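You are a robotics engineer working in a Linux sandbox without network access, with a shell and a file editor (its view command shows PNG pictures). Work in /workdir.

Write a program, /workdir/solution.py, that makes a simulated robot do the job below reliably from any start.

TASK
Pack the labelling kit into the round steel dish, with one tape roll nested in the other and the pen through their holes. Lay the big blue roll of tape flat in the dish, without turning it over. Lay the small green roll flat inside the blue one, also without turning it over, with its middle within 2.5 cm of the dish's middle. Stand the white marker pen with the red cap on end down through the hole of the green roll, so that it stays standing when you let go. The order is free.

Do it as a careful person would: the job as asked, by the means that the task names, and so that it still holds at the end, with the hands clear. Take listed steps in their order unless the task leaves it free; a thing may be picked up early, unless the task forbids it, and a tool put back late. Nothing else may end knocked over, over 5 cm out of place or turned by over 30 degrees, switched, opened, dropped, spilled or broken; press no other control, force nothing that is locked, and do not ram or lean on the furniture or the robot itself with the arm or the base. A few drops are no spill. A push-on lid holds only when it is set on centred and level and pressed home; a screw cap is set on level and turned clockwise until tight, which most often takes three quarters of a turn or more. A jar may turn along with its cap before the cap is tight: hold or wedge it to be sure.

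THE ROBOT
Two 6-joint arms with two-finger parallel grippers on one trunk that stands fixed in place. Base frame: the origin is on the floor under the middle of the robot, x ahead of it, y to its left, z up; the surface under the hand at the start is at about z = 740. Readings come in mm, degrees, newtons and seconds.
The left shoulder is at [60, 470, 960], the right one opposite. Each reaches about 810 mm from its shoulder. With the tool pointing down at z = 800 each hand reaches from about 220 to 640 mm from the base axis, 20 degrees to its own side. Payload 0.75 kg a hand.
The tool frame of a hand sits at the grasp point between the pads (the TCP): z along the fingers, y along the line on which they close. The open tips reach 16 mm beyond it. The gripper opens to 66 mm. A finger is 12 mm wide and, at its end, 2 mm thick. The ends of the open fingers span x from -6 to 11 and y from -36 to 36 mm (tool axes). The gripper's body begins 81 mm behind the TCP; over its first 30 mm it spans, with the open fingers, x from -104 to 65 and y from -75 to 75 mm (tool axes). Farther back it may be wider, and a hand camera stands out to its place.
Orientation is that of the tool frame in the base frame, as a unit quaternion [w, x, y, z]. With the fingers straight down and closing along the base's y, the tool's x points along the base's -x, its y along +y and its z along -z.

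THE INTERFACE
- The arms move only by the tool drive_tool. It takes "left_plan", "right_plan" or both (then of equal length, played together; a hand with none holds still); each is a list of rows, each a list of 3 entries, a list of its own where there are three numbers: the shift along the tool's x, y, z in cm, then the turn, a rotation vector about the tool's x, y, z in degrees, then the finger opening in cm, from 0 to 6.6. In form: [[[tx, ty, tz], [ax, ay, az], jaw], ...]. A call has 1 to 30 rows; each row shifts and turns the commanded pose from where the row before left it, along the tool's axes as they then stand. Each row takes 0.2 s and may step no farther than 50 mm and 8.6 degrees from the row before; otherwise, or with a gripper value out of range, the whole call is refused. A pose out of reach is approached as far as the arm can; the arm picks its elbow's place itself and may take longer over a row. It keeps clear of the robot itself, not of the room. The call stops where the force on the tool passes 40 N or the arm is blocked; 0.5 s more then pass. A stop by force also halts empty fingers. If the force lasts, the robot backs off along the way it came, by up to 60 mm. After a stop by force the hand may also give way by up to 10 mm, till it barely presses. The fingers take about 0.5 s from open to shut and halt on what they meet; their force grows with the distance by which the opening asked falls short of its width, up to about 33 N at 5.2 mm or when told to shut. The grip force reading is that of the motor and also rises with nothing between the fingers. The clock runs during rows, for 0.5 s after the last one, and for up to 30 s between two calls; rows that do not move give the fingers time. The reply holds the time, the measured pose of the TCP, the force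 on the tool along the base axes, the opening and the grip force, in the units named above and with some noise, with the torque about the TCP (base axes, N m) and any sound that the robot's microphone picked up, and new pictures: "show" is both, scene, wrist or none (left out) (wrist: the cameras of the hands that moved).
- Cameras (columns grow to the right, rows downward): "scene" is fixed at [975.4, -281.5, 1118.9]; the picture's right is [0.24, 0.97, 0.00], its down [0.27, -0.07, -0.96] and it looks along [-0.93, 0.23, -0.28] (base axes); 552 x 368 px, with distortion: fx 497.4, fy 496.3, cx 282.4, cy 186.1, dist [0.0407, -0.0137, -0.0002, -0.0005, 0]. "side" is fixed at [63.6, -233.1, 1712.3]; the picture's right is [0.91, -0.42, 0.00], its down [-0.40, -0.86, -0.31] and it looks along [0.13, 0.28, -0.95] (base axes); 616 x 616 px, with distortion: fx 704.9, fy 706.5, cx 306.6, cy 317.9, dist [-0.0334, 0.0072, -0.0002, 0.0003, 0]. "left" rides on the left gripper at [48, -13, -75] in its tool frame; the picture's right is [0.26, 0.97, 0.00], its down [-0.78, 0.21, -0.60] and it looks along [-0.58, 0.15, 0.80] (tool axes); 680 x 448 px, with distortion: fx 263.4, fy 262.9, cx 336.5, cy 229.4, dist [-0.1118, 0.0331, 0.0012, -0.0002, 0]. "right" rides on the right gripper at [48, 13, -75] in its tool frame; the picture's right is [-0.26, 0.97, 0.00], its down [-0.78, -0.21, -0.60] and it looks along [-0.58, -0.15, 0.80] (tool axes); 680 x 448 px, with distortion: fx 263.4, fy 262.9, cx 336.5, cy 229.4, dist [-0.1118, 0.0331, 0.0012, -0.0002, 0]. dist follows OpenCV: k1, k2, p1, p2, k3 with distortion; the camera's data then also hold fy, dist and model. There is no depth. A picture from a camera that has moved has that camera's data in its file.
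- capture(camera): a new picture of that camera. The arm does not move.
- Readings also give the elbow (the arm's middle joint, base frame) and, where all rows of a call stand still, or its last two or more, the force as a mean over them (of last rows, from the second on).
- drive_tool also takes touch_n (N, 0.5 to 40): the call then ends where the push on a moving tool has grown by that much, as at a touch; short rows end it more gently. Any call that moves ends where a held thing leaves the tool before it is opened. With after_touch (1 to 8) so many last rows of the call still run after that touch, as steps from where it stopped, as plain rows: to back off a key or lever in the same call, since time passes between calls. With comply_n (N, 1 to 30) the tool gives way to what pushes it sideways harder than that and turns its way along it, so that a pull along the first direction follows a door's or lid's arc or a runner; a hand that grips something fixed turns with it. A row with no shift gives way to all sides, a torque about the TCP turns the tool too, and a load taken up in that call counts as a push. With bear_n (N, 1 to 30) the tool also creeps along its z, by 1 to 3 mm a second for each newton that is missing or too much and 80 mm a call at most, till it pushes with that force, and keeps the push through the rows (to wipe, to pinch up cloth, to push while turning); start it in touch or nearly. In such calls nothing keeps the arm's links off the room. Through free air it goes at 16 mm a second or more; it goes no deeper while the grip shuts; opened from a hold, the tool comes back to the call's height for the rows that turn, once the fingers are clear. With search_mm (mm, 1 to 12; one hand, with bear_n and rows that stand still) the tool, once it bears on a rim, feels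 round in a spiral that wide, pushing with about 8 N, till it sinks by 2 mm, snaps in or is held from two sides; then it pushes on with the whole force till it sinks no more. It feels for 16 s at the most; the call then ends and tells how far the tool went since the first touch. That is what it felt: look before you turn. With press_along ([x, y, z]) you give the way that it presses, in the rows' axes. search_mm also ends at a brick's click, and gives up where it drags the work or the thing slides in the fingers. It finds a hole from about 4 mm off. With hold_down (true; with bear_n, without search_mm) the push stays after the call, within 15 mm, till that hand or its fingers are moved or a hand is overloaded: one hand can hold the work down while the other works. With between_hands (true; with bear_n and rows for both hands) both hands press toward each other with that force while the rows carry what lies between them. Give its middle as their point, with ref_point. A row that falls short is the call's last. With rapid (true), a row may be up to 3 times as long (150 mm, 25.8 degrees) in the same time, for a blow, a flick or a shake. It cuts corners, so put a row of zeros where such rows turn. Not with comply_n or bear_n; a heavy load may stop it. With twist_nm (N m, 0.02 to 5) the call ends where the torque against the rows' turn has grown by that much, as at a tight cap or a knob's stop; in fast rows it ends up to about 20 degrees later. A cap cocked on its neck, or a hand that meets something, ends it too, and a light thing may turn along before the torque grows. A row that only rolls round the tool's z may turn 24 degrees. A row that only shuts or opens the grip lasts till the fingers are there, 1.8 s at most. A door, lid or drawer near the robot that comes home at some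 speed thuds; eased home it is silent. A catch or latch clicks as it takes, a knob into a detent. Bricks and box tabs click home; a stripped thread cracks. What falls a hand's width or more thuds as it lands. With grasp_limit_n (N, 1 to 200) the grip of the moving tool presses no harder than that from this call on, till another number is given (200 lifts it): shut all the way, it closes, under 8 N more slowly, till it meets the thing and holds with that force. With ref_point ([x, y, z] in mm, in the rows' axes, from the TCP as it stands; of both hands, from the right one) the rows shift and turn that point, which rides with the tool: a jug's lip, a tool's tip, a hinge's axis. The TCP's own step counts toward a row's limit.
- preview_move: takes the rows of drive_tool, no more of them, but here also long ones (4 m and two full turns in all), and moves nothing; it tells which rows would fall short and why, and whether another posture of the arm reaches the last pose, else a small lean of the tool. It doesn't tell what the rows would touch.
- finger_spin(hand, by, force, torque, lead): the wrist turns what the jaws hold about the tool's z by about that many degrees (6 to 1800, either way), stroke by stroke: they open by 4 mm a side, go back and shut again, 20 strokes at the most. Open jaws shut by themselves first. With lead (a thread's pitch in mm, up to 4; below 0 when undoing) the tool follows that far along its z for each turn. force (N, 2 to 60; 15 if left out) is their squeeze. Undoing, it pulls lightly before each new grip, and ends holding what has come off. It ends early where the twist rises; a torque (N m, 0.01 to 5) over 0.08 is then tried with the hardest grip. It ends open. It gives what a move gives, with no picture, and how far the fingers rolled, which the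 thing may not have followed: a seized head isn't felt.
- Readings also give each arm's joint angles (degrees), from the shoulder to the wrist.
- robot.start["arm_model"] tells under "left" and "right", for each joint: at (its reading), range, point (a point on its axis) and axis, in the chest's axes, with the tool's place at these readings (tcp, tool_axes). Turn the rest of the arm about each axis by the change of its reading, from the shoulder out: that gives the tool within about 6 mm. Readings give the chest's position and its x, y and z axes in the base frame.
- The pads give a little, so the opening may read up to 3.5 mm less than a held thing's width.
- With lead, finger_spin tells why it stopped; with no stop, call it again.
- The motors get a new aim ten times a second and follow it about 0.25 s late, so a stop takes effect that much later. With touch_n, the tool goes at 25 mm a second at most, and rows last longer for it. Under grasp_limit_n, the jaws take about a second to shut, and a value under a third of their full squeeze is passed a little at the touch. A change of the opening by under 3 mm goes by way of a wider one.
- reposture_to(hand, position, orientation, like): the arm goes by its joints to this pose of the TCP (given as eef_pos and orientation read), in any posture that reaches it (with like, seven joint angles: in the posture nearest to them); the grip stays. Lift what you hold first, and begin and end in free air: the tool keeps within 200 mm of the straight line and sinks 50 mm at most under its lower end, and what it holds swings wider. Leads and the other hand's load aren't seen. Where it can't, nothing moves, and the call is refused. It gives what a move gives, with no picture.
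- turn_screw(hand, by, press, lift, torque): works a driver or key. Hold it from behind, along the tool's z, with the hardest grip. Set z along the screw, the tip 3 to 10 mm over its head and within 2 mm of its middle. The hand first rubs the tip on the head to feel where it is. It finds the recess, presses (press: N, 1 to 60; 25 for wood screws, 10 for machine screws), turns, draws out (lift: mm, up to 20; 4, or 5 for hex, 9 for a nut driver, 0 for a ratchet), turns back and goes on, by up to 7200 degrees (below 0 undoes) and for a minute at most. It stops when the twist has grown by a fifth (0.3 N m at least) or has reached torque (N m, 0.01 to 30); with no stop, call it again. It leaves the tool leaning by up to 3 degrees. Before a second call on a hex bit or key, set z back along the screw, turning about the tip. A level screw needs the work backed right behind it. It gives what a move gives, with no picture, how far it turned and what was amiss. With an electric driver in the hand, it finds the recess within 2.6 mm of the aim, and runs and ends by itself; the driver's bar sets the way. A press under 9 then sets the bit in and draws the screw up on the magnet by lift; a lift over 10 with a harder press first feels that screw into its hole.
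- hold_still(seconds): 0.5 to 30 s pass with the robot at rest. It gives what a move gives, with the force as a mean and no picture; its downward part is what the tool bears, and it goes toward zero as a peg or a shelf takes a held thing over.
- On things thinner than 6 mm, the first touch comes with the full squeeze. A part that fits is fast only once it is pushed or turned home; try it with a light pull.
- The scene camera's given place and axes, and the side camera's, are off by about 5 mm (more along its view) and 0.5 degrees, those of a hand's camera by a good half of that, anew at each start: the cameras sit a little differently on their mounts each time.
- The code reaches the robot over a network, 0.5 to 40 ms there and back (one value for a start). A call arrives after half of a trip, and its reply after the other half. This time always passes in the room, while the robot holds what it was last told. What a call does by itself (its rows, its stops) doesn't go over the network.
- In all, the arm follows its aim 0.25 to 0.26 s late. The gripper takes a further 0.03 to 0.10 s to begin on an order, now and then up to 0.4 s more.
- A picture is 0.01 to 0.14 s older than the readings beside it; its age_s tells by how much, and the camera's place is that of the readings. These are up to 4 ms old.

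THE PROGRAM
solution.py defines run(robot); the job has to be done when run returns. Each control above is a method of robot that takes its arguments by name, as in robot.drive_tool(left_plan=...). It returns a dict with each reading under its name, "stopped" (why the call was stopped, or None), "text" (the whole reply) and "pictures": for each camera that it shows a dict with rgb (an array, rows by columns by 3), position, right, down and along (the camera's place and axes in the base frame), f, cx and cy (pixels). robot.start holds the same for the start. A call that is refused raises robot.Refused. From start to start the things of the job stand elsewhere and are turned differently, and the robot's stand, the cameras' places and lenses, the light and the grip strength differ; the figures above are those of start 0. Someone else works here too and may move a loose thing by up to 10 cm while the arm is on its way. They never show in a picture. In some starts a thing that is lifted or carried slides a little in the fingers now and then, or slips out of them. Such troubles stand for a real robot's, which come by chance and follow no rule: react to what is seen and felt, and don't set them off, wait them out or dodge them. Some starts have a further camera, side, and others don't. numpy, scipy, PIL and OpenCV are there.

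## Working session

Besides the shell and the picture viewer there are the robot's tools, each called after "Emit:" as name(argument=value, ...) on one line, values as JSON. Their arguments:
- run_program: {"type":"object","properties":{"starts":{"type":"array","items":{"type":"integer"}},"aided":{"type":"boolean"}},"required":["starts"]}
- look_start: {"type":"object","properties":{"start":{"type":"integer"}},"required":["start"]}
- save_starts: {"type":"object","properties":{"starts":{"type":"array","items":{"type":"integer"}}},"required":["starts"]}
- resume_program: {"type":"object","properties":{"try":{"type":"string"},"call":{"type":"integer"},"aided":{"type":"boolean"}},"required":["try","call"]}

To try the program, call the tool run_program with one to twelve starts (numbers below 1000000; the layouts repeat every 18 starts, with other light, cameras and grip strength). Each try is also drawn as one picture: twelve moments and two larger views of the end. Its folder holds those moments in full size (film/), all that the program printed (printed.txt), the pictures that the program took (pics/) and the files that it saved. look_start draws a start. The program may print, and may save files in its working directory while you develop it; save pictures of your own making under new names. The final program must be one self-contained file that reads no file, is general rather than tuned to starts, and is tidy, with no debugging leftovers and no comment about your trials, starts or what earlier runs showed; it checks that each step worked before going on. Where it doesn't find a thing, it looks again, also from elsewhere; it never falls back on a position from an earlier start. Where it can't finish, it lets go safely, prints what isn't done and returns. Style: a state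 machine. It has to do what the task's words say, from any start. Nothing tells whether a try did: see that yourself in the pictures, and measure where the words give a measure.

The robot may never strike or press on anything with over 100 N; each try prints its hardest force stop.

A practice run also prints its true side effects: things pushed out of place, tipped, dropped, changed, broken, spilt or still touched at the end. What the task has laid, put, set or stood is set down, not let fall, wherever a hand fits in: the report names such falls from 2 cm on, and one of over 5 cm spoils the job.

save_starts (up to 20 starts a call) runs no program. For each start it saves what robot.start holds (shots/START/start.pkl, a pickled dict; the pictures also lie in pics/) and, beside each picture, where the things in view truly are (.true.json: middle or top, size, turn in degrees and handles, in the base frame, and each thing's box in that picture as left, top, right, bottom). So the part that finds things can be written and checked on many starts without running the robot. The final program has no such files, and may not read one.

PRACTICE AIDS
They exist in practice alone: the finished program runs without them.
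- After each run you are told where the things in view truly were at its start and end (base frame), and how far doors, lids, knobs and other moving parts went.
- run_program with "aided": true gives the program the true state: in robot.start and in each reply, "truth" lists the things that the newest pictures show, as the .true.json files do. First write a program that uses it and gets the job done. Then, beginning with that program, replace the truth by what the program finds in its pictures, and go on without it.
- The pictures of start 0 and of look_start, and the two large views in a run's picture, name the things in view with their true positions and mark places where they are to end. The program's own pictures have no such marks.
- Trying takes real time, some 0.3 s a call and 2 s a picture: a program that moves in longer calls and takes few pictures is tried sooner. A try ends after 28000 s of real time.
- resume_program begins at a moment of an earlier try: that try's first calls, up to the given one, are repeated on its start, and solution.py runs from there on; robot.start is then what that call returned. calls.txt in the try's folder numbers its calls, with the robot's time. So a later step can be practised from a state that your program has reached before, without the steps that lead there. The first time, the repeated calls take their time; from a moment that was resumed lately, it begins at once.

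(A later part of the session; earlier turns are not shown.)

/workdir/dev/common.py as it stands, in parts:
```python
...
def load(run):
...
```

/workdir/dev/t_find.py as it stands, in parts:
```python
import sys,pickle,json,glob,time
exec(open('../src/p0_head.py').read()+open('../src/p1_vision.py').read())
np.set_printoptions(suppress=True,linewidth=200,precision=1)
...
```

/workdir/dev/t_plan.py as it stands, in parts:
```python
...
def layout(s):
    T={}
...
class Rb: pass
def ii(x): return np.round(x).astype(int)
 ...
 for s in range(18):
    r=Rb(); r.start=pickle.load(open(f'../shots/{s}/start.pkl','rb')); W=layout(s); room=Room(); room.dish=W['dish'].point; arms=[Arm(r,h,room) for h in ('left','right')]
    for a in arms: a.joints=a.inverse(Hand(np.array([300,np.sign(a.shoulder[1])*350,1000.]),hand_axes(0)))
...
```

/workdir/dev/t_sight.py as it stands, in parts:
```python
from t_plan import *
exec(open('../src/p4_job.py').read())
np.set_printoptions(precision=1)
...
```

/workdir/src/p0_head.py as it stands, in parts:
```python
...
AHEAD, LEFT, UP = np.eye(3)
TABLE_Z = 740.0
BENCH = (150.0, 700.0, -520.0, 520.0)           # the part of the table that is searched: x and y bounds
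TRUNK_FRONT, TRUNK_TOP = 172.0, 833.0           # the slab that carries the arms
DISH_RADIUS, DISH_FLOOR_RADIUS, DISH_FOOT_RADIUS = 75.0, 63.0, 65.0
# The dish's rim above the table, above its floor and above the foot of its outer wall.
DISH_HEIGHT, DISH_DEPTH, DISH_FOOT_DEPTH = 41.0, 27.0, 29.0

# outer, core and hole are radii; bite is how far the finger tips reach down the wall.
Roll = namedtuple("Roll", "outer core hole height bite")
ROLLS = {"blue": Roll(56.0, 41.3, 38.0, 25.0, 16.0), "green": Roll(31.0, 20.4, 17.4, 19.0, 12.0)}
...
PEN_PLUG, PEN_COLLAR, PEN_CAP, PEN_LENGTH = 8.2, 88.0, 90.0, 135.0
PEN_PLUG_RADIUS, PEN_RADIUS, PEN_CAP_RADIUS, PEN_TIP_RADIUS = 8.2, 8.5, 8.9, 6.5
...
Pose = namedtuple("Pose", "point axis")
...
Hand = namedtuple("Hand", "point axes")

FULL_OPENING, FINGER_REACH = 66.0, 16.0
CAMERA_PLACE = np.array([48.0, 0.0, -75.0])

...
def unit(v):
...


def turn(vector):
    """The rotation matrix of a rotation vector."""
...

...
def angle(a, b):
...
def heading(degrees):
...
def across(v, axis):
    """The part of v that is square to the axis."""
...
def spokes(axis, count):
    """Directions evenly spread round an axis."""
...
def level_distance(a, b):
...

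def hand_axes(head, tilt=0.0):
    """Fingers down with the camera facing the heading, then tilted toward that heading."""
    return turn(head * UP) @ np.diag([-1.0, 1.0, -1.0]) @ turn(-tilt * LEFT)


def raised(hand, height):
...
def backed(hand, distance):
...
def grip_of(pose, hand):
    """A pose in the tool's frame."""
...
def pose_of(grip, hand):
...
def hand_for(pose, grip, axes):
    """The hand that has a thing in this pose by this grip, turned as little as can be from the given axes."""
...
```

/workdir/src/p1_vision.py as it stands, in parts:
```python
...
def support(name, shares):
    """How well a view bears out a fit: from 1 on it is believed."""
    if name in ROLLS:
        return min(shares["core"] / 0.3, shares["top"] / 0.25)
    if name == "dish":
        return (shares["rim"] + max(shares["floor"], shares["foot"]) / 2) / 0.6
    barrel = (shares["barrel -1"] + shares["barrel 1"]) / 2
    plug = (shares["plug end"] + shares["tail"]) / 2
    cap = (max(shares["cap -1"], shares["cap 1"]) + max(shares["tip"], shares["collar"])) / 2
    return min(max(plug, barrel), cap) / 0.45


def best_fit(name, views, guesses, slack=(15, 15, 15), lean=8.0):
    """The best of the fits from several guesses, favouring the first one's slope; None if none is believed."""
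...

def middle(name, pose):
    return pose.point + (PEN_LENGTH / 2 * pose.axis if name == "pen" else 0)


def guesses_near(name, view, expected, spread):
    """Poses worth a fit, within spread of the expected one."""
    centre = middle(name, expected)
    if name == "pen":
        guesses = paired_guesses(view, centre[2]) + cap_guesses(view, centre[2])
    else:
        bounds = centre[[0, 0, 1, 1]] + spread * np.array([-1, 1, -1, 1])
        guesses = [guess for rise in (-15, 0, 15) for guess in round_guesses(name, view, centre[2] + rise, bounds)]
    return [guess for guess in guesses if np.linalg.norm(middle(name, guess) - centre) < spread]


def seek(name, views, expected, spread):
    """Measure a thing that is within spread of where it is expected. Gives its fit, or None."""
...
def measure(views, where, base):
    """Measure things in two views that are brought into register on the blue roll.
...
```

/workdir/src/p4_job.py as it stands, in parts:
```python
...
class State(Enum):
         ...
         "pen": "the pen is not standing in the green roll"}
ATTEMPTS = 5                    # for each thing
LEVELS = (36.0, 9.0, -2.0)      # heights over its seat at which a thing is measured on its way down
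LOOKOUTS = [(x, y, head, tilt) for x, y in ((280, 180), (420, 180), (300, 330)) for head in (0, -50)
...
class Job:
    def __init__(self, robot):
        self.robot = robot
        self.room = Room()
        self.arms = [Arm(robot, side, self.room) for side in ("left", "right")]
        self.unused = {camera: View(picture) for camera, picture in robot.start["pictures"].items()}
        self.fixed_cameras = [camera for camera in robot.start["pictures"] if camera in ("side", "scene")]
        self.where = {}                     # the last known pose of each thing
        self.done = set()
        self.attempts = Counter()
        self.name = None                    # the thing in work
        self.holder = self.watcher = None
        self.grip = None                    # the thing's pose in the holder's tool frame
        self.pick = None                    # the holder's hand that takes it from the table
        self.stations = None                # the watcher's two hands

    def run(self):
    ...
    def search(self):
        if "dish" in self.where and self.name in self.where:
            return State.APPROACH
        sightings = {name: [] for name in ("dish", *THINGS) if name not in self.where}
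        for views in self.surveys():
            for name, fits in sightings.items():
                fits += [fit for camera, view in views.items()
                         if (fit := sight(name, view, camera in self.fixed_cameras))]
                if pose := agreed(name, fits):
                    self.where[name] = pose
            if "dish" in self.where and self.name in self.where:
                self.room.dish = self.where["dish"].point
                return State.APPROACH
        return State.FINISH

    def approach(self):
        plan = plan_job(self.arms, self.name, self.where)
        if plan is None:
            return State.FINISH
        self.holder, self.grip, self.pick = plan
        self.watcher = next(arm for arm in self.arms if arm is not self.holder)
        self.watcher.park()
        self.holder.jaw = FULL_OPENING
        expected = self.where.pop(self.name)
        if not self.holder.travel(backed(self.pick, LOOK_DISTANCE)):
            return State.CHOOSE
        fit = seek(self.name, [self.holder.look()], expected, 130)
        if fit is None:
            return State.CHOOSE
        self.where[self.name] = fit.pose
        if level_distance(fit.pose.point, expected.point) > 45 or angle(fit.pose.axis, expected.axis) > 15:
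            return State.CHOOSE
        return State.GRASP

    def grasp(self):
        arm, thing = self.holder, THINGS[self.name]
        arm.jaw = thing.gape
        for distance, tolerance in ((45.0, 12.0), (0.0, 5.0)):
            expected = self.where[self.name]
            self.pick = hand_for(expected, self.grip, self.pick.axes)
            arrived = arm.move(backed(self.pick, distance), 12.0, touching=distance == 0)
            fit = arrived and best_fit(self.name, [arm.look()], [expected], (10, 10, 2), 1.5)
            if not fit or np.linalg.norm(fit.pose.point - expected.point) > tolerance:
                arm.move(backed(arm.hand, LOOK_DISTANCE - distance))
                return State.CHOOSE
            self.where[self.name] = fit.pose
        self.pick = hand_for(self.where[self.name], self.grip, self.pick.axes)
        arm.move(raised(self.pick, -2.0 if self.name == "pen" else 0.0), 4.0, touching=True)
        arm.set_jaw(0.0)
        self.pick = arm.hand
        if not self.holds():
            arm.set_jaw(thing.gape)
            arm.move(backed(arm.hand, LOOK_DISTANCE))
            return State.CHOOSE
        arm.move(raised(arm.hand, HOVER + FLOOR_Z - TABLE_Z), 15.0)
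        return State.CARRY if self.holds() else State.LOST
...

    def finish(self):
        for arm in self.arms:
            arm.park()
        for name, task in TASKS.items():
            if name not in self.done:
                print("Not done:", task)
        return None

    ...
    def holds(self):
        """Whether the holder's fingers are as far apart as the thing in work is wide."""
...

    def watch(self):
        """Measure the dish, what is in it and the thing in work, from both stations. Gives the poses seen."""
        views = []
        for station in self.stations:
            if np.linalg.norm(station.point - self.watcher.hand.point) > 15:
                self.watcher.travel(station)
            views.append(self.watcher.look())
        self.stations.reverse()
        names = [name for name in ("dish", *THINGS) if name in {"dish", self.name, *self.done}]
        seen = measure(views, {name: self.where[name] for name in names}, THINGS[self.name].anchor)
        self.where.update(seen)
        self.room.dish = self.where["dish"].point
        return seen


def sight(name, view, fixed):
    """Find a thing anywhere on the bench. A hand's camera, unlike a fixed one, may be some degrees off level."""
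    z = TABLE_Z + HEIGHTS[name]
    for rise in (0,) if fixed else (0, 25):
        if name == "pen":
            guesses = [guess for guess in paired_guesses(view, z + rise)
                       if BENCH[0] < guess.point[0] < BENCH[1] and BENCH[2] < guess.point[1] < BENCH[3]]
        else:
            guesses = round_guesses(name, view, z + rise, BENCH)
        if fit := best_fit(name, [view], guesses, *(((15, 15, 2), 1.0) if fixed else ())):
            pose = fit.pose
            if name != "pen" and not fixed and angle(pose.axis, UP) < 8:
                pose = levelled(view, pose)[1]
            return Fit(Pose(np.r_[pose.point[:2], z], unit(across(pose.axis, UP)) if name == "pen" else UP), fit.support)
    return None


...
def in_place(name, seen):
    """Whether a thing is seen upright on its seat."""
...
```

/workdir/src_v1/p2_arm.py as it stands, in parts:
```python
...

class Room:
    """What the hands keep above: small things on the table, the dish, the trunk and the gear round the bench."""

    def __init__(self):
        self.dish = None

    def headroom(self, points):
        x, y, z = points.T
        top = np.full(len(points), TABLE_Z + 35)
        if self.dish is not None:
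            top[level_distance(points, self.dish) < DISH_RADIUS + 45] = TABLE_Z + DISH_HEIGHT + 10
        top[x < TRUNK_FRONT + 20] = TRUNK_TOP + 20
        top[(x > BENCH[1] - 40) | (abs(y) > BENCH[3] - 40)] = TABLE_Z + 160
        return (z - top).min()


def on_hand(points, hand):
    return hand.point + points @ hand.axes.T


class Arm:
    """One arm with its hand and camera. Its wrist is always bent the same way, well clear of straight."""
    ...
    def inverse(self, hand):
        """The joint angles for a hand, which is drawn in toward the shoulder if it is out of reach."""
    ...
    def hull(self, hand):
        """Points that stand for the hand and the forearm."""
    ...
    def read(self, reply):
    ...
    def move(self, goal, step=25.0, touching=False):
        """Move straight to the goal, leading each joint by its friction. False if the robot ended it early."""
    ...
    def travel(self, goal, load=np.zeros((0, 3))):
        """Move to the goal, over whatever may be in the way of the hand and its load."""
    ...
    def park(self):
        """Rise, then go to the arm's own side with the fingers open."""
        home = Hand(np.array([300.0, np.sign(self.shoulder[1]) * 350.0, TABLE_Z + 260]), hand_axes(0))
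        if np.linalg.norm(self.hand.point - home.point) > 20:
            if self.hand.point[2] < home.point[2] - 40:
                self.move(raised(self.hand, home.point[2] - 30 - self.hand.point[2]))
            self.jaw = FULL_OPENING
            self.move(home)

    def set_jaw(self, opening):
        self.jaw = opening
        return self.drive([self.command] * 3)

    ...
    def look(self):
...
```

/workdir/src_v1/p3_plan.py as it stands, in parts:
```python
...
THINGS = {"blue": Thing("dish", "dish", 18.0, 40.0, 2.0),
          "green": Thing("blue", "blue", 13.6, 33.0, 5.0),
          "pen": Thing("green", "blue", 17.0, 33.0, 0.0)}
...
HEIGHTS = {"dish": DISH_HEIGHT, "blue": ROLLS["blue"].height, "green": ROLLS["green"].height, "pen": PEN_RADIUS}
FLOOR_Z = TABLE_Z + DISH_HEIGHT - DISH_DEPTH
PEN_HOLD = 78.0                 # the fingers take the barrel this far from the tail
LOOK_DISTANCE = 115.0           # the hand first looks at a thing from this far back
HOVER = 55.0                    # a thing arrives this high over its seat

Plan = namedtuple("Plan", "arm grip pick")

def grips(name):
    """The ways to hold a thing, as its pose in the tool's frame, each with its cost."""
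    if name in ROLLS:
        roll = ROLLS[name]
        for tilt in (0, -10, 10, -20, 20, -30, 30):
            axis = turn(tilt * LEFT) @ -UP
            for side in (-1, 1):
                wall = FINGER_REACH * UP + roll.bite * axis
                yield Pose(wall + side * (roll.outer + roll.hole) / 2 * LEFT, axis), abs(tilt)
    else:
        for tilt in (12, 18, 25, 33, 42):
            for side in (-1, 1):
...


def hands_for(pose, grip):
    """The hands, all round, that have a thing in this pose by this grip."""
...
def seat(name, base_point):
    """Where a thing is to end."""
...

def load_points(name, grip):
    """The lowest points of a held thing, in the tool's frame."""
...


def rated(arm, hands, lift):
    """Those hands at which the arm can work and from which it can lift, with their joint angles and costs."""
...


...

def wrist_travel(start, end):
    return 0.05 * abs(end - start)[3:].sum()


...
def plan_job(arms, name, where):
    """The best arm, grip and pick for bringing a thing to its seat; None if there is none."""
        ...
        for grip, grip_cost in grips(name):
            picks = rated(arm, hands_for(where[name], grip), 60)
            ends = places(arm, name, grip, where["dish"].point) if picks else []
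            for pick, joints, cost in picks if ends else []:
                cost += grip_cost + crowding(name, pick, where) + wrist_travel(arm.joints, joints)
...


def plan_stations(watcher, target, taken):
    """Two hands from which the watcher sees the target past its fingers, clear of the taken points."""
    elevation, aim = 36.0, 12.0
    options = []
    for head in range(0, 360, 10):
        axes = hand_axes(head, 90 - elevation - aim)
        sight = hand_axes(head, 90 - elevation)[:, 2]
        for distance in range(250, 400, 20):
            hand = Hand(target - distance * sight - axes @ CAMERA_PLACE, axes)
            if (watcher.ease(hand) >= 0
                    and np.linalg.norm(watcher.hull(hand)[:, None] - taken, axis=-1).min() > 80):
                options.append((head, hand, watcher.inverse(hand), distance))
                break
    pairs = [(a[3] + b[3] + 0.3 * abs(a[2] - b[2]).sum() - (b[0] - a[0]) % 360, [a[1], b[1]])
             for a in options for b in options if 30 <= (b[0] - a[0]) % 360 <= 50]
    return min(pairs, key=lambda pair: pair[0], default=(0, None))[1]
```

```bash
cd /workdir && python3 - <<'EOF'
p=open('src/p1_vision.py').read()
p=p.replace("return min(max(plug, barrel), cap) / 0.45","return min(max(plug, barrel), cap) * (1 + plug / 3) / 0.45")
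open('src/p1_vision.py','w').write(p)

p=open('src/p2_arm.py').read()
p=p.replace('''    """What the hands keep above: small things on the table, the dish, the trunk and the gear round the bench."""

    def __init__(self):
        self.dish = None
''','''    """What the hands keep above: small things on the table, the dish, the trunk and the gear round the bench."""

    def __init__(self):
        self.dish = None                    # its place, once that is known
        self.pen_in_dish = False
''')
p=p.replace('''        top[x < TRUNK_FRONT''','''        if self.pen_in_dish:
            top[level_distance(points, self.dish) < DISH_RADIUS] = FLOOR_Z + PEN_LENGTH + 25
        top[x < TRUNK_FRONT''')
i=p.index("        if np.linalg.norm(self.hand.point - home.point) > 20:"); j=p.index("    def set_jaw")
p=p[:i]+'''        for _ in range(3):
            if np.linalg.norm(self.hand.point - home.point) < 20:
                return
            if self.hand.point[2] < home.point[2] - 40:
                self.move(raised(self.hand, min(home.point[2] - 30 - self.hand.point[2], 70)))
            self.jaw = FULL_OPENING
            self.travel(home)

'''+p[j:]
open('src/p2_arm.py','w').write(p)

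p=open('src/p0_head.py').read()
p=p.replace("DISH_FOOT_DEPTH = 41.0, 27.0, 29.0\n","DISH_FOOT_DEPTH = 41.0, 27.0, 29.0\nFLOOR_Z = TABLE_Z + DISH_HEIGHT - DISH_DEPTH\n")
open('src/p0_head.py','w').write(p)

p=open('src/p3_plan.py').read()
p=p.replace("FLOOR_Z = TABLE_Z + DISH_HEIGHT - DISH_DEPTH\n","")
p=p.replace('''                wall = FINGER_REACH * UP + roll.bite * axis
                yield Pose(wall + side * (roll.outer + roll.hole) / 2 * LEFT, axis), abs(tilt)''','''                wall = np.array([FINGER_MIDDLE, side * (roll.outer + roll.hole) / 2, FINGER_REACH - roll.bite * 2 / 3])
                yield Pose(wall + roll.bite / 3 * axis, axis), abs(tilt)''')
p=p.replace('''def load_points(''','''def lookout(name, pick):
    """The hand, short of the pick, that has the whole thing in its camera's view."""
    return Hand(backed(pick, LOOK_DISTANCE).point + (35.0 if name == "pen" else 0.0) * pick.axes[:, 0], pick.axes)


def load_points(''')
i=p.index("def rated("); j=p.index("def wrist_travel")
p=p[:i]+'''def strain(ease):
    return 1.5 * max(25 - ease, 0)


def rated(arm, hands, beside):
    """Those hands at which the arm can work, also beside them, with their joint angles and costs."""
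    eases = [min(arm.ease(hand), *(arm.ease(other) + 10 for other in beside(hand))) for hand in hands]
    return [(hand, arm.inverse(hand), strain(ease)) for hand, ease in zip(hands, eases) if ease >= 0]


def picks(arm, name, grip, pose):
    """The rated hands that take a thing where it lies."""
    return rated(arm, hands_for(pose, grip), lambda hand: (raised(hand, HOVER), lookout(name, hand)))


def places(arm, name, grip, base_point):
    """The rated hands that seat a thing; those on the arm's own side leave more room for the other hand."""
    return [(hand, joints, cost - 15 * hand.axes[:, 2] @ unit(base_point - arm.shoulder))
            for hand, joints, cost in rated(arm, hands_for(seat(name, base_point), grip),
                                            lambda hand: [raised(hand, HOVER)])]


'''+p[j:]
p=p.replace('''            picks = rated(arm, hands_for(where[name], grip), 60)
            ends = places(arm, name, grip, where["dish"].point) if picks else []
            for pick, joints, cost in picks if ends else []:''','''            starts = picks(arm, name, grip, where[name])
            ends = places(arm, name, grip, where["dish"].point) if starts else []
            for pick, joints, cost in starts if ends else []:''')
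i=p.index("def plan_stations")
p=p[:i]+'''def plan_stations(watcher, target, taken):
    """Up to three pairs of hands from which the watcher sees the target past its fingers, clear of the taken points."""
    elevation, aim = 36.0, 12.0
    stations = {}
    for head in range(0, 360, 10):
        axes = hand_axes(head, 90 - elevation - aim)
        sight = hand_axes(head, 90 - elevation)[:, 2]
        options = []
        for distance in range(250, 400, 20):
            hand = Hand(target - distance * sight - axes @ CAMERA_PLACE, axes)
            ease = watcher.ease(hand)
            if ease >= 0 and np.linalg.norm(watcher.hull(hand)[:, None] - taken, axis=-1).min() > 80:
                options.append((distance + strain(ease), hand))
        if options:
            stations[head] = min(options, key=lambda option: option[0])
    pairs = []
    for head, (cost, hand) in stations.items():
        for apart in (30, 40, 50):
            if other := stations.get((head + apart) % 360):
                swinging = abs(watcher.inverse(hand) - watcher.inverse(other[1])).sum()
                pairs.append((cost + other[0] + 0.3 * swinging - apart, heading(head + apart / 2), [hand, other[1]]))
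    chosen = []
    for _, facing, pair in sorted(pairs, key=lambda pair: pair[0]):
        if all(angle(facing, other) > 19 for other, _ in chosen):
            chosen.append((facing, pair))
    return [pair for _, pair in chosen[:3]]
'''
open('src/p3_plan.py','w').write(p)
p=open('src/p0_head.py').read()
p=p.replace("FULL_OPENING, FINGER_REACH = 66.0, 16.0\n","FULL_OPENING = 66.0\nFINGER_MIDDLE, FINGER_REACH = 3.0, 16.0         # the finger tips along the tool's x and z\n")
open('src/p0_head.py','w').write(p)
EOF
cd dev; cat > t_mc.py <<'EOF'
from t_plan import *
rng=np.random.default_rng(int(sys.argv[1])); bad=Counter(); tot=Counter()
for s in range(18):
    r=Rb(); r.start=pickle.load(open(f'../shots/{s}/start.pkl','rb')); W0=layout(s); room=Room(); arms=[Arm(r,h,room) for h in ('left','right')]
    for a in arms: a.joints=a.inverse(Hand(np.array([300,np.sign(a.shoulder[1])*350,1000.]),hand_axes(0)))
    line=f'{s:2d} '
    for n in sys.argv[3:]:
      line+=' '+n[0]+':'
      for k in range(int(sys.argv[2])):
        W=dict(W0)
        while k:
            d=heading(rng.uniform(0,360))*rng.uniform(56,100); W[n]=Pose(W0[n].point+d,W0[n].axis); m=middle(n,W[n])
            if m[0]>TRUNK_FRONT+(ROLLS[n].outer+15 if n in ROLLS else 90 if n=='dish' else 20+67*abs(W[n].axis[0])) and (n=='dish' or level_distance(m,W['dish'].point)>125): break
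        room.dish=W['dish'].point; m=n if n!='dish' else 'pen'
        p=plan_job(arms,m,W); tot[n]+=1
        if not p: bad[n]+=1; line+=' --%s'%ii(middle(n,W[n])[:2]); continue
        q=p.arm.inverse(p.pick)
        pl=min(places(p.arm,m,p.grip,W['dish'].point),key=lambda o:o[2]+wrist_travel(q,o[1]))
        st=plan_stations(arms[1-arms.index(p.arm)],W['dish'].point,np.vstack([p.arm.hull(raised(pl[0],h)) for h in (0,HOVER)]))
        line+=' %s%d/%d/%d'%(p.arm.side[0],p.arm.ease(p.pick),p.arm.ease(pl[0]),len(st))
    print(line,flush=True)
print(bad,tot)
EOF
time python3 t_mc.py 0 6 pen
```

```text
 0  p: l0/14/3 --[400  71] --[382 -32] --[368   6] --[381  12] --[397  -3]
 1  p: r5/19/3 l1/3/3 --[509  47] --[548  34] --[507 102] --[515   7]
 2  p: l3/15/3 l0/19/3 l1/3/3 l5/19/3 l7/15/3 l11/15/3
 3  p: l9/3/3 --[450  95] --[477 119] l11/3/3 l11/3/3 l11/15/3
 4  p: l10/15/3 l5/15/3 l11/15/3 l9/15/3 l11/15/3 l7/15/3
 5  p: l2/3/3 l11/3/3 l11/3/3 --[608 165] --[540 111] l11/3/3
 6  p: l10/11/3 l23/3/3 l7/11/3 --[630 280] --[653 179] --[658 231]
 7  p: l0/3/3 --[496  73] l1/15/3 r2/19/3 l10/3/3 r11/15/3
 8  p: r5/19/3 l1/3/3 --[514  49] r11/15/3 r11/15/3 r3/19/3
 9  p: l4/3/3 l3/15/3 l0/15/3 l8/15/3 l1/15/3 l5/15/3
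10  p: l0/15/3 l1/15/3 l8/3/3 --[421  51] l11/15/3 --[426  50]
11  p: r0/15/3 --[505  42] r5/19/3 --[524  85] --[507  65] --[510 100]
12  p: r10/15/3 l10/3/3 r11/15/3 r11/15/3 r6/15/3 l11/3/3
13  p: l11/15/3 l2/15/3 l24/3/3 l25/3/3 l0/3/3 l1/3/3
14  p: l5/15/3 l6/15/3 l11/15/3 --[404  46] --[413  59] --[404  44]
15  p: r9/15/3 l1/3/3 r5/19/3 --[451  85] --[500  53] --[482  57]
16  p: l11/3/3 l3/3/3 l0/3/3 l1/15/3 l10/15/3 l1/3/3
17  p: l11/3/3 l11/3/3 l11/3/3 l11/3/3 l24/3/3 l11/3/3
Counter({'pen': 30}) Counter({'pen': 108})
real	0m16.243s
user	0m16.394s
sys	0m0.040s
```

```bash
cd /workdir && python3 - <<'EOF'
p=open('src/p3_plan.py').read()
i=p.index('Plan = namedtuple'); j=p.index("def plan_stations")
p=p[:i]+'''# rest: the hand that lays the thing down on the way, if it can't go straight to its seat.
Plan = namedtuple("Plan", "cost arm grip pick rest")
# A hand, its joint angles and its cost.
Option = namedtuple("Option", "hand joints cost")


def grips(name):
    """The ways to hold a thing, as its pose in the tool's frame, each with its cost."""
    for side in (-1, 1):
        if name in ROLLS:
            roll = ROLLS[name]
            wall = np.array([FINGER_MIDDLE, side * (roll.outer + roll.hole) / 2, FINGER_REACH - roll.bite * 2 / 3])
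            for tilt in range(-30, 31, 10):
                axis = turn(tilt * LEFT) @ -UP
                yield Pose(wall + roll.bite / 3 * axis, axis), abs(tilt)
        else:
            for tilt in (-33, -18, 0, 12, 18, 25, 33, 42):
                axis = turn(side * tilt * LEFT) @ (side * AHEAD)
                under = np.cross(side * axis, LEFT)
                corner = np.array([FINGER_MIDDLE + 4 * np.sign(under[0]), 0, FINGER_REACH])
                yield Pose((corner @ under - PEN_RADIUS) / under[2] * UP - PEN_HOLD * axis, axis), abs(tilt)


def lies(pose):
    """Whether the pen is about level."""
    return abs(pose.axis[2]) < 0.4


def hands_for(pose, grip):
    """The hands, all round, that have a thing in this pose by this grip. A lying pen is taken from above."""
    axes = hand_for(pose, grip, hand_axes(np.degrees(np.arctan2(pose.axis[1], pose.axis[0])))).axes
    hands = [hand_for(pose, grip, turn(degrees * pose.axis) @ axes) for degrees in range(0, 360, 10)]
    return [hand for hand in hands if not lies(pose) or abs(hand.axes[2, 1]) < 0.4 and hand.axes[2, 2] < 0]


def seat(name, base_point):
    """Where a thing is to end."""
    return Pose(np.r_[base_point[:2], FLOOR_Z + (ROLLS[name].height if name in ROLLS else 0)], UP)


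def on_table(name, spot):
    """The poses in which a thing can lie on a spot of the table."""
    point = np.r_[spot[:2], TABLE_Z + HEIGHTS[name]]
    if name in ROLLS:
        return [Pose(point, UP)]
    return [Pose(point - PEN_LENGTH / 2 * axis, axis) for axis in spokes(UP, 12)]


def lookout(name, pick):
    """The hand, short of the pick, that has the whole thing in its camera's view."""
    hand = backed(pick, LOOK_DISTANCE)
    if name in ROLLS:
        return hand
    return Hand(hand.point + 25 * hand.axes[:, 0], hand.axes @ turn(7 * LEFT))


def load_points(name, grip):
    """The lowest points of a held thing, in the tool's frame."""
    if name in ROLLS:
        return grip.point - ROLLS[name].height * grip.axis + ROLLS[name].outer * spokes(grip.axis, 8)
    return grip.point + np.outer([0, PEN_LENGTH], grip.axis)


def strain(ease):
    return 1.5 * max(25 - ease, 0)


def options(arm, pose, grip):
    """The hands with which an arm can have a thing in this pose and lift it. Level finger tips cost least."""
    found = []
    for hand in hands_for(pose, grip):
        ease = arm.ease(hand)
        if ease >= 0 and (ease := min(ease, arm.ease(raised(hand, HOVER)) + 10)) >= 0:
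            found.append(Option(hand, arm.inverse(hand), strain(ease) + 700 * hand.axes[2, 1] ** 2))
    return found


def seatings(arm, name, grip, dish):
    """The options for seating a thing; those on the arm's own side leave more room for the other hand."""
    return [option._replace(cost=option.cost - 15 * option.hand.axes[:, 2] @ unit(dish - arm.shoulder))
            for option in options(arm, seat(name, dish), grip)]


def ranked(choices, joints):
    """Options from the cheapest on, counting the turns of the wrist from the given joint angles."""
    return sorted((option._replace(cost=option.cost + 0.05 * abs(option.joints - joints)[3:].sum())
                   for option in choices), key=lambda option: option.cost)


def crowding(name, hand, where):
    """The cost of fingers that come down close to the other things."""
    tips = on_hand(np.array([(0, side * (THINGS[name].gape / 2 + 5), FINGER_REACH) for side in (-1, 1)]), hand)
    gaps = [np.inf]
    for other, pose in where.items():
        if other == "pen" != name:
            gaps.append(level_distance(tips[:, None], np.linspace(pose.point, pose.point + PEN_LENGTH * pose.axis, 9))
                        .min() - PEN_RADIUS)
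        elif other != name:
            radius = ROLLS[other].outer if other in ROLLS else DISH_RADIUS
            gaps.append(abs(level_distance(tips, pose.point) - radius).min())
    return 2 * max(25 - min(gaps), 0)


def cheapest(arms, name, where, ends_for):
    """The best plan for taking a thing up and bringing it to one of the ends; None if there is none."""
    plans = []
    for arm in arms:
        for grip, grip_cost in grips(name):
            picks = ranked(options(arm, where[name], grip), arm.joints)
            ends = ends_for(arm, grip) if picks else []
            for pick in picks if ends else []:
                end = ranked(ends, pick.joints)[0]
                plans.append(Plan(grip_cost + pick.cost + crowding(name, pick.hand, where) + end.cost,
                                  arm, grip, pick.hand, end.hand))
    return min(plans, key=lambda plan: plan.cost, default=None)


def plan_direct(arms, name, where):
    plan = cheapest(arms, name, where, lambda arm, grip: seatings(arm, name, grip, where["dish"].point))
    return plan and plan._replace(rest=None)


def plan_job(arms, name, where, spot):
    """The best plan for a thing: straight to its seat or, if that is too awkward, by way of a free spot."""
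    direct = plan_direct(arms, name, where)
    if direct and direct.cost < AWKWARD or spot is None:
        return direct
    onward = [(pose, plan.cost) for pose in on_table(name, spot)
              if (plan := plan_direct(arms, name, {**where, name: pose})) and plan.cost < AWKWARD]
    detour = cheapest(arms, name, where, lambda arm, grip: [option._replace(cost=option.cost + cost / 2)
                                                            for pose, cost in onward
                                                            for option in options(arm, pose, grip)])
    return min(filter(None, (direct, detour)), key=lambda plan: plan.cost, default=None)


'''+p[j:]
p=p.replace("HOVER = 55.0                    # a thing arrives this high over its seat\n","HOVER = 55.0                    # a thing arrives this high over its seat\nAWKWARD = 130.0                 # from this cost on, a plan with a stop on the table is tried as well\n")
open('src/p3_plan.py','w').write(p)
p=open('dev/t_mc.py').read()
i=p.index("        p=plan_job")
p=p[:i]+'''        p=plan_job(arms,m,W,W0['blue'].point); tot[n]+=1
        if not p: bad[n]+=1; line+=' --%s'%ii(middle(n,W[n])[:2]); continue
        q=p.arm.inverse(p.pick); tilt=np.degrees(np.arcsin(-p.grip.axis[2] if m=='pen' else p.grip.axis[0]))
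        line+=' | %s c%d e%d t%d r%d'%(p.arm.side[0],p.cost,p.arm.ease(p.pick),round(tilt),round(np.degrees(np.arcsin(abs(p.pick.axes[2,1])))))
        if p.rest: line+=' VIA'; continue
        pl=ranked(seatings(p.arm,m,p.grip,W['dish'].point),q)[0]
        st=plan_stations(arms[1-arms.index(p.arm)],W['dish'].point,np.vstack([p.arm.hull(raised(pl[0],h)) for h in (0,HOVER)]))
        line+=' e%d s%d'%(p.arm.ease(pl[0]),len(st))
    print(line,flush=True)
print(bad,tot)
'''
open('dev/t_mc.py','w').write(p)
EOF
cd dev; time python3 t_mc.py 0 6 pen
```

```text
 0  p: | l c80 e0 t25 r0 e14 s3 | l c105 e4 t18 r10 e3 s3 | r c109 e3 t18 r10 e3 s3 | l c79 e4 t0 r0 VIA | l c80 e3 t0 r0 VIA | l c100 e4 t0 r10 VIA
 1  p: | r c74 e6 t33 r0 e19 s3 | l c90 e1 t18 r0 e3 s3 | l c87 e10 t0 r0 VIA | l c101 e1 t0 r0 VIA | l c79 e15 t0 r0 VIA | r c104 e1 t33 r10 e19 s3
 2  p: | l c83 e5 t33 r0 e19 s3 | l c107 e0 t33 r0 e19 s3 | l c92 e15 t0 r0 VIA | l c100 e6 t33 r0 e19 s3 | l c76 e6 t25 r0 e14 s3 | l c73 e9 t25 r0 e14 s3
 3  p: | l c79 e8 t18 r0 e3 s3 | l c114 e0 t18 r10 e3 s3 | l c113 e0 t18 r10 e3 s3 | l c77 e6 t33 r0 e19 s3 | l c77 e9 t18 r0 e3 s3 | l c67 e9 t25 r0 e14 s3
 4  p: | l c94 e9 t25 r0 e14 s3 | l c116 e5 t25 r0 e14 s3 | l c70 e19 t18 r0 e3 s3 | l c74 e9 t25 r0 e14 s3 | l c71 e9 t25 r0 e14 s3 | l c98 e7 t25 r0 e14 s3
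 5  p: | l c90 e2 t18 r0 e3 s3 | l c115 e9 t18 r0 e3 s3 | l c78 e9 t18 r0 e3 s3 | l c162 e4 t0 r20 VIA | l c103 e2 t0 r10 VIA | l c78 e9 t18 r0 e3 s3
 6  p: | l c67 e9 t25 r0 e12 s3 | l c94 e22 t18 r0 e3 s3 | l c71 e7 t25 r0 e12 s3 --[630 280] --[653 179] --[658 231]
 7  p: | l c91 e0 t18 r0 e3 s3 | l c113 e1 t0 r10 VIA | l c81 e0 t25 r0 e14 s3 | r c79 e2 t33 r0 e19 s3 | l c77 e9 t18 r0 e3 s3 | r c75 e6 t33 r0 e19 s3
 8  p: | r c75 e6 t33 r0 e19 s3 | l c91 e1 t18 r0 e3 s3 | l c68 e12 t0 r0 VIA | r c75 e9 t25 r0 e14 s3 | r c74 e9 t25 r0 e14 s3 | r c79 e3 t33 r0 e19 s3
 9  p: | l c86 e4 t18 r0 e3 s3 | l c74 e11 t18 r0 e3 s3 | l c98 e0 t33 r0 e17 s3 | l c69 e15 t18 r0 e3 s3 | l c93 e1 t18 r0 e3 s3 | l c71 e13 t18 r0 e3 s3
10  p: | l c81 e0 t25 r0 e14 s3 | l c80 e1 t25 r0 e14 s3 | l c78 e8 t18 r0 e3 s3 | r c104 e1 t33 r10 e19 s3 | l c64 e18 t18 r0 e3 s3 | r c104 e1 t33 r10 e19 s3
11  p: | r c104 e0 t25 r0 e1 s3 | l c87 e12 t0 r0 VIA | r c76 e5 t33 r0 e19 s3 | l c86 e12 t0 r0 VIA | l c85 e13 t0 r0 VIA | l c81 e16 t0 r0 VIA
12  p: | r c100 e9 t25 r0 e14 s3 | l c77 e9 t18 r0 e3 s3 | r c75 e6 t33 r0 e19 s3 | r c77 e5 t33 r0 e19 s3 | r c82 e6 t25 r0 e14 s3 | l c77 e9 t18 r0 e3 s3
13  p: | l c63 e18 t18 r0 e3 s3 | l c77 e2 t25 r0 e14 s3 | l c55 e24 t18 r0 e3 s3 | l c53 e25 t18 r0 e3 s3 | l c90 e0 t18 r0 e3 s3 | l c89 e0 t18 r0 e3 s3
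14  p: | l c100 e5 t25 r0 e14 s3 | l c86 e6 t25 r0 e14 s3 | l c103 e9 t25 r0 e14 s3 | l c112 e0 t18 r10 e3 s3 | l c111 e0 t18 r10 e3 s3 | l c113 e0 t18 r10 e3 s3
15  p: | r c75 e6 t33 r0 e19 s3 | l c91 e0 t18 r0 e3 s3 | r c74 e5 t33 r0 e19 s3 | r c102 e1 t33 r10 e19 s3 | l c85 e13 t0 r0 VIA | r c102 e1 t33 r10 e19 s3
16  p: | l c77 e9 t18 r0 e3 s3 | l c88 e3 t18 r0 e3 s3 | l c92 e0 t18 r0 e3 s3 | l c80 e1 t25 r0 e14 s3 | l c67 e9 t25 r0 e14 s3 | l c91 e1 t18 r0 e3 s3
17  p: | l c78 e9 t18 r0 e3 s3 | l c108 e9 t18 r0 e3 s3 | l c108 e9 t18 r0 e3 s3 | l c76 e6 t33 r0 e19 s3 | l c57 e24 t18 r0 e3 s3 | l c123 e9 t18 r0 e3 s3
Counter({'pen': 3}) Counter({'pen': 108})
real	1m28.273s
user	1m28.251s
sys	0m0.068s
```

```bash
cd /workdir && python3 - <<'EOF'
p=open('src/p2_arm.py').read()
i=p.index("class Room:"); j=p.index("def on_hand")
p=p[:i]+'''class Room:
    """What the hands keep above: small things on the table, the dish, the pen, the trunk and gear round the bench."""

    def __init__(self, where):
        self.where = where

    def headroom(self, points):
        x, y, z = points.T
        top = np.full(len(points), TABLE_Z + 35)
        if dish := self.where.get("dish"):
            top[level_distance(points, dish.point) < DISH_RADIUS + 45] = TABLE_Z + DISH_HEIGHT + 10
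        if (pen := self.where.get("pen")) and not lies(pen):
            top[level_distance(points, middle("pen", pen)) < 70] = pen.point[2] + PEN_LENGTH + 25
        top[x < TRUNK_FRONT + 20] = TRUNK_TOP + 20
        far = max([BENCH[1] - 40] + [pose.point[0] + 130 for pose in self.where.values()])
        top[(x > far) | (abs(y) > BENCH[3] - 40)] = TABLE_Z + 160
        return (z - top).min()


'''+p[j:]
open('src/p2_arm.py','w').write(p)

p=open('src/p3_plan.py').read()
i=p.index("def lies("); j=p.index("def hands_for"); lies=p[i:j]; p=p[:i]+p[j:]
open('src/p3_plan.py','w').write(p)
q=open('src/p1_vision.py').read()
i=q.index("def middle("); j=q.index("def guesses_near"); mid=q[i:j]; q=q[:i]+q[j:]
open('src/p1_vision.py','w').write(q)
p=open('src/p0_head.py').read()
p=p.replace("def hand_axes(",mid+lies+"def hand_axes(")
open('src/p0_head.py','w').write(p)

p=open('src/p4_job.py').read()
p=p.replace('''        self.room = Room()
        self.arms = [Arm(robot, side, self.room) for side in ("left", "right")]
''','''        self.where = {}                     # the last known pose of each thing
        self.arms = [Arm(robot, side, Room(self.where)) for side in ("left", "right")]
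''').replace('''        self.where = {}                     # the last known pose of each thing
        self.done''','''        self.free_spot = None               # where the blue roll has lain
        self.done''')
p=p.replace('''        self.grip = None                    # the thing's pose in the holder's tool frame
        self.pick = None                    # the holder's hand that takes it from the table
        self.stations = None                # the watcher's two hands
''','''        self.plan = None
        self.grip = None                    # the thing's pose in the holder's tool frame, as last measured
        self.stations = []                  # pairs of hands for the watcher
''')
p=p.replace('''                self.room.dish = self.where["dish"].point
                return State.APPROACH''','''                return State.APPROACH''')
i=p.index("    def approach(self)"); j=p.index("    def finish(self)")
p=p[:i]+'''    def approach(self):
        self.plan = plan_job(self.arms, self.name, self.where, self.free_spot if "blue" in self.done else None)
        if self.plan is None:
            del self.where[self.name]
            return State.CHOOSE
        self.holder, self.grip = self.plan.arm, self.plan.grip
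        self.watcher = next(arm for arm in self.arms if arm is not self.holder)
        self.watcher.park()
        self.holder.jaw = FULL_OPENING
        if not self.holder.travel(lookout(self.name, self.plan.pick)):
            return State.CHOOSE
        expected = self.where.pop(self.name)
        fit = seek(self.name, [self.holder.look()], expected, 130)
        if fit is None:
            return State.CHOOSE
        self.where[self.name] = fit.pose
        if level_distance(fit.pose.point, expected.point) > 45 or angle(fit.pose.axis, expected.axis) > 15:
            return State.CHOOSE
        return State.GRASP

    def grasp(self):
        arm, thing, pick = self.holder, THINGS[self.name], self.plan.pick
        arm.jaw = thing.gape
        for distance, tolerance in ((45.0, 12.0), (0.0, 5.0)):
            expected = self.where[self.name]
            pick = hand_for(expected, self.grip, pick.axes)
            arrived = arm.move(backed(pick, distance), 12.0, touching=distance == 0)
            fit = arrived and best_fit(self.name, [arm.look()], [expected], (10, 10, 2), 1.5)
            if not fit or np.linalg.norm(fit.pose.point - expected.point) > tolerance:
                arm.move(backed(arm.hand, LOOK_DISTANCE - distance))
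                return State.CHOOSE
            self.where[self.name] = fit.pose
        pick = hand_for(self.where[self.name], self.grip, pick.axes)
        arm.move(raised(pick, -2.0 if self.name == "pen" else 0.0), 4.0, touching=True)
        arm.set_jaw(0.0)
        if not self.holds():
            arm.set_jaw(thing.gape)
            arm.move(backed(arm.hand, LOOK_DISTANCE))
            return State.CHOOSE
        self.plan = self.plan._replace(pick=arm.hand)
        arm.move(raised(arm.hand, LIFT), 15.0)
        if not self.holds():
            return State.CHOOSE
        pose = self.where.pop(self.name)
        if self.name == "blue" and level_distance(pose.point, self.where["dish"].point) > 2 * DISH_RADIUS:
            self.free_spot = pose.point
        return State.PUT_DOWN if self.plan.rest else State.CARRY

    def carry(self):
        arm, dish = self.holder, self.where["dish"].point
        for hand, _, _ in ranked(seatings(arm, self.name, self.grip, dish), arm.joints):
            taken = np.vstack([arm.hull(hand), arm.hull(raised(hand, HOVER))])
            if stations := plan_stations(self.watcher, dish, taken):
                self.stations = stations
                arrived = arm.travel(raised(hand, HOVER), load_points(self.name, self.grip))
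                if not self.holds():
                    return State.LOST
                return State.LOWER if arrived else State.PUT_DOWN
        return State.PUT_DOWN

    def lower(self):
        arm, thing = self.holder, THINGS[self.name]
        dish, level, height = self.where["dish"].point, -1, np.inf
        for _ in range(14):
            self.where[self.name] = pose_of(self.grip, arm.hand)
            seen = self.watch({self.name, thing.base})
            arm.set_jaw(0.0)
            if not self.holds():
                return State.LOST
            if self.name not in seen or thing.base not in seen:
                return State.PUT_DOWN
            pose, goal = seen[self.name], seat(self.name, seen[thing.base].point)
            self.grip = grip_of(pose, arm.hand)
            before, height, tilt = height, pose.point[2] - goal.point[2], angle(pose.axis, UP)
            if level_distance(self.where["dish"].point, dish) > 50:
                arm.move(raised(arm.hand, max(HOVER - height, 0)), 10.0)
                self.watcher.park()
                del self.where[self.name]
                return State.CARRY
            shy = thing.shy * unit(across(arm.hand.axes[:, 1] * np.sign(self.grip.point[1]), UP))

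            def aim(rise):
                return goal.point + rise * UP + shy * np.clip(1 - rise / 50, 0, 1)

            off = level_distance(pose.point, aim(height))
            print("   lower", level, "h %.1f off %.1f tilt %.1f" % (height, off, tilt), (pose.point - aim(height)).round(1))
            resting = level == len(LEVELS) - 1 and (height < 2 or before - 1 < height < 4)
            if resting and off < 5 and tilt < (2.0 if self.name == "pen" else 4.0):
                return State.RELEASE
            if level > 0 and (off > 7 or tilt > 6 or height > LEVELS[level] + 10):
                level = 0
                arm.move(raised(arm.hand, LEVELS[0] - height), 6.0, touching=True)
            elif level < 0 or off < 2.5 and tilt < 2.0:
                level = min(level + 1, len(LEVELS) - 1)
            target = hand_for(Pose(aim(LEVELS[level]), UP), self.grip, arm.hand.axes)
            if arm.ease(target) < -15:
                return State.PUT_DOWN
            arm.move(target, 6.0, touching=level > 0)
        return State.PUT_DOWN

    def release(self):
        arm = self.holder
        arm.set_jaw(FULL_OPENING if self.name == "pen" else THINGS[self.name].width + 4)
        arm.move(backed(arm.hand, 30.0), 6.0, touching=True)
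        arm.move(backed(arm.hand, 40.0))
        arm.park()
        return State.INSPECT

    def inspect(self):
        seen = self.watch({"dish", self.name, *self.done})
        self.done = {name for name in (*self.done, self.name) if in_place(name, seen)}
        for name in THINGS:
            if name in seen:
                print("   inspect", name, (seen[name].point - seat(name, seen[THINGS[name].base].point).point).round(1)
                      if THINGS[name].base in seen else None, angle(seen[name].axis, UP).round(1))
        if self.name not in seen:
            del self.where[self.name]
        return State.CHOOSE

    def lost(self):
        self.where[self.name] = seat(self.name, self.where["dish"].point)
        self.holder.park()
        return State.INSPECT

    def put_down(self):
        arm, rest = self.holder, self.plan.rest or self.plan.pick
        self.where.pop(self.name, None)
        load = load_points(self.name, self.grip)
        arm.move(raised(arm.hand, max(TABLE_Z + LIFT - on_hand(load, arm.hand)[:, 2].min(), 0)), 10.0)
        self.watcher.park()
        arm.travel(raised(rest, LIFT), load)
        arm.move(raised(rest, -6.0 if self.plan.rest else -2.0), 8.0, touching=True)
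        arm.set_jaw(THINGS[self.name].gape)
        arm.move(backed(arm.hand, LOOK_DISTANCE))
        self.where[self.name] = pose_of(self.plan.grip, rest)
        return State.CHOOSE

'''+p[j:]
i=p.index("    def watch(self)"); j=p.index("def sight(")
p=p[:i]+'''    def watch(self, wanted):
        """Measure the dish, what is in it and the thing in work, from further stations till the wanted are seen."""
        seen = {}
        for _ in self.stations:
            views = []
            for station in self.stations[0]:
                if np.linalg.norm(station.point - self.watcher.hand.point) > 15:
                    self.watcher.travel(station)
                views.append(self.watcher.look())
            self.stations[0].reverse()
            expected = {name: self.where[name] for name in ("dish", self.name, *self.done)}
            seen = max(measure(views, expected, THINGS[self.name].anchor), seen, key=len)
            if wanted <= set(seen):
                break
            self.stations.append(self.stations.pop(0))
        self.where.update(seen)
        return seen


'''+p[j:]
p=p.replace("LEVELS = (","LIFT = HOVER + FLOOR_Z - TABLE_Z                # a thing is carried this high over the table\nLEVELS = (")
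p=p.replace("ATTEMPTS = 5 ","ATTEMPTS = 8 ")
open('src/p4_job.py','w').write(p)
for f in ('dev/t_mc.py',):
    p=open(f).read().replace("room=Room();","room=Room({});").replace("room.dish=W['dish'].point;","room.where=W;"); open(f,'w').write(p)
EOF
./build.sh; cd dev; python3 t_mc.py 1 2 blue green dish
```

```text
1193 solution.py
 0  b: | l c43 e25 t10 r0 e5 s3 | l c43 e25 t10 r0 e5 s3 g: | r c18 e27 t20 r0 e25 s3 | r c18 e26 t20 r0 e25 s3 d: | l c80 e0 t25 r0 e14 s3 | l c82 e5 t18 r0 e2 s3
 1  b: | l c14 e26 t10 r0 e22 s3 | l c23 e26 t20 r0 e22 s3 g: | r c12 e23 t0 r0 e19 s3 | r c9 e23 t0 r0 e19 s3 d: | r c74 e6 t33 r0 e19 s3 | r c74 e6 t33 r0 e19 s3
 2  b: | l c25 e25 t10 r0 e15 s3 | l c19 e24 t0 r0 e14 s3 g: | r c5 e21 t0 r0 e22 s3 | r c10 e25 t10 r0 e26 s3 d: | l c83 e5 t33 r0 e19 s3 | l c78 e3 t25 r0 e14 s3
 3  b: | l c13 e25 t10 r0 e24 s3 | l c18 e23 t10 r0 e24 s3 g: | r c16 e23 t0 r0 e16 s3 | r c16 e21 t0 r0 e17 s3 d: | l c79 e8 t18 r0 e3 s3 | l c79 e8 t18 r0 e3 s3
 4  b: | l c16 e24 t10 r0 e21 s3 | l c11 e22 t0 r0 e20 s3 g: | r c9 e28 t10 r0 e25 s3 | r c20 e27 t20 r0 e25 s3 d: | l c94 e9 t25 r0 e14 s3 | l c95 e9 t25 r0 e14 s3
 5  b: | l c18 e26 t10 r0 e19 s3 | l c18 e25 t10 r0 e19 s3 g: | r c42 e18 t-10 r0 e7 s3 | r c46 e18 t-20 r0 e12 s3 d: | l c90 e2 t18 r0 e3 s3 | l c89 e2 t18 r0 e3 s3
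 6  b: | l c49 e25 t20 r0 e5 s3 | l c49 e24 t20 r0 e5 s3 g: | r c34 e24 t0 r0 e3 s3 | r c36 e27 t20 r0 e14 s3 d: | l c67 e9 t25 r0 e12 s3 | l c75 e9 t18 r0 e2 s3
 7  b: | l c17 e24 t10 r0 e21 s3 | l c24 e24 t20 r0 e22 s3 g: | r c11 e25 t10 r0 e24 s3 | r c12 e25 t10 r0 e24 s3 d: | l c91 e0 t18 r0 e3 s3 | l c112 e13 t0 r0 VIA
 8  b: | l c13 e27 t10 r0 e22 s3 | l c5 e25 t0 r0 e21 s3 g: | r c12 e29 t10 r0 e23 s3 | r c13 e25 t10 r0 e23 s3 d: | r c75 e6 t33 r0 e19 s3 | r c96 e2 t25 r0 e1 s3
 9  b: | l c38 e26 t20 r0 e12 s3 | l c38 e27 t20 r0 e12 s3 g: | r c11 e24 t10 r0 e25 s3 | r c14 e24 t10 r0 e26 s3 d: | l c86 e4 t18 r0 e3 s3 | l c84 e4 t18 r0 e3 s3
10  b: | l c29 e25 t10 r0 e13 s3 | l c23 e21 t0 r0 e13 s3 g: | r c9 e25 t10 r0 e27 s3 | r c9 e25 t10 r0 e27 s3 d: | l c81 e0 t25 r0 e14 s3 | l c81 e7 t18 r0 e3 s3
11  b: | l c12 e25 t10 r0 e25 s3 | l c11 e24 t10 r0 e25 s3 g: | r c25 e24 t10 r0 e16 s3 | r c26 e29 t10 r0 e16 s3 d: | r c104 e0 t25 r0 e1 s3 | r c99 e0 t25 r0 e1 s3
12  b: | l c16 e24 t10 r0 e22 s3 | l c13 e23 t0 r0 e22 s3 g: | r c12 e27 t10 r0 e23 s3 | r c10 e21 t0 r0 e22 s3 d: | r c100 e9 t25 r0 e14 s3 | r c111 e9 t25 r0 e14 s3
13  b: | l c25 e25 t20 r0 e21 s3 | l c28 e26 t20 r0 e21 s3 g: | r c23 e29 t10 r0 e16 s3 | r c18 e25 t0 r0 e12 s3 d: | l c63 e18 t18 r0 e3 s3 | l c62 e18 t18 r0 e3 s3
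14  b: | l c23 e27 t10 r0 e16 s3 | l c23 e28 t10 r0 e16 s3 g: | r c6 e22 t0 r0 e24 s3 | r c11 e25 t10 r0 e26 s3 d: | l c100 e5 t25 r0 e14 s3 | l c98 e9 t18 r0 e3 s3
15  b: | l c17 e25 t10 r0 e20 s3 | l c19 e25 t10 r0 e20 s3 g: | r c4 e23 t0 r0 e23 s3 | r c10 e24 t10 r0 e25 s3 d: | r c75 e6 t33 r0 e19 s3 | l c73 e20 t0 r0 VIA
16  b: | l c16 e25 t10 r0 e22 s3 | l c16 e25 t10 r0 e22 s3 g: | r c11 e25 t10 r0 e24 s3 | r c9 e21 t0 r0 e22 s3 d: | l c77 e9 t18 r0 e3 s3 | l c77 e9 t18 r0 e3 s3
17  b: | l c17 e25 t10 r0 e21 s3 | l c20 e24 t10 r0 e21 s3 g: | r c32 e25 t0 r0 e4 s3 | r c34 e29 t10 r0 e9 s3 d: | l c78 e9 t18 r0 e3 s3 | l c76 e6 t33 r0 e19 s3
Counter() Counter({'blue': 36, 'green': 36, 'dish': 36})
```

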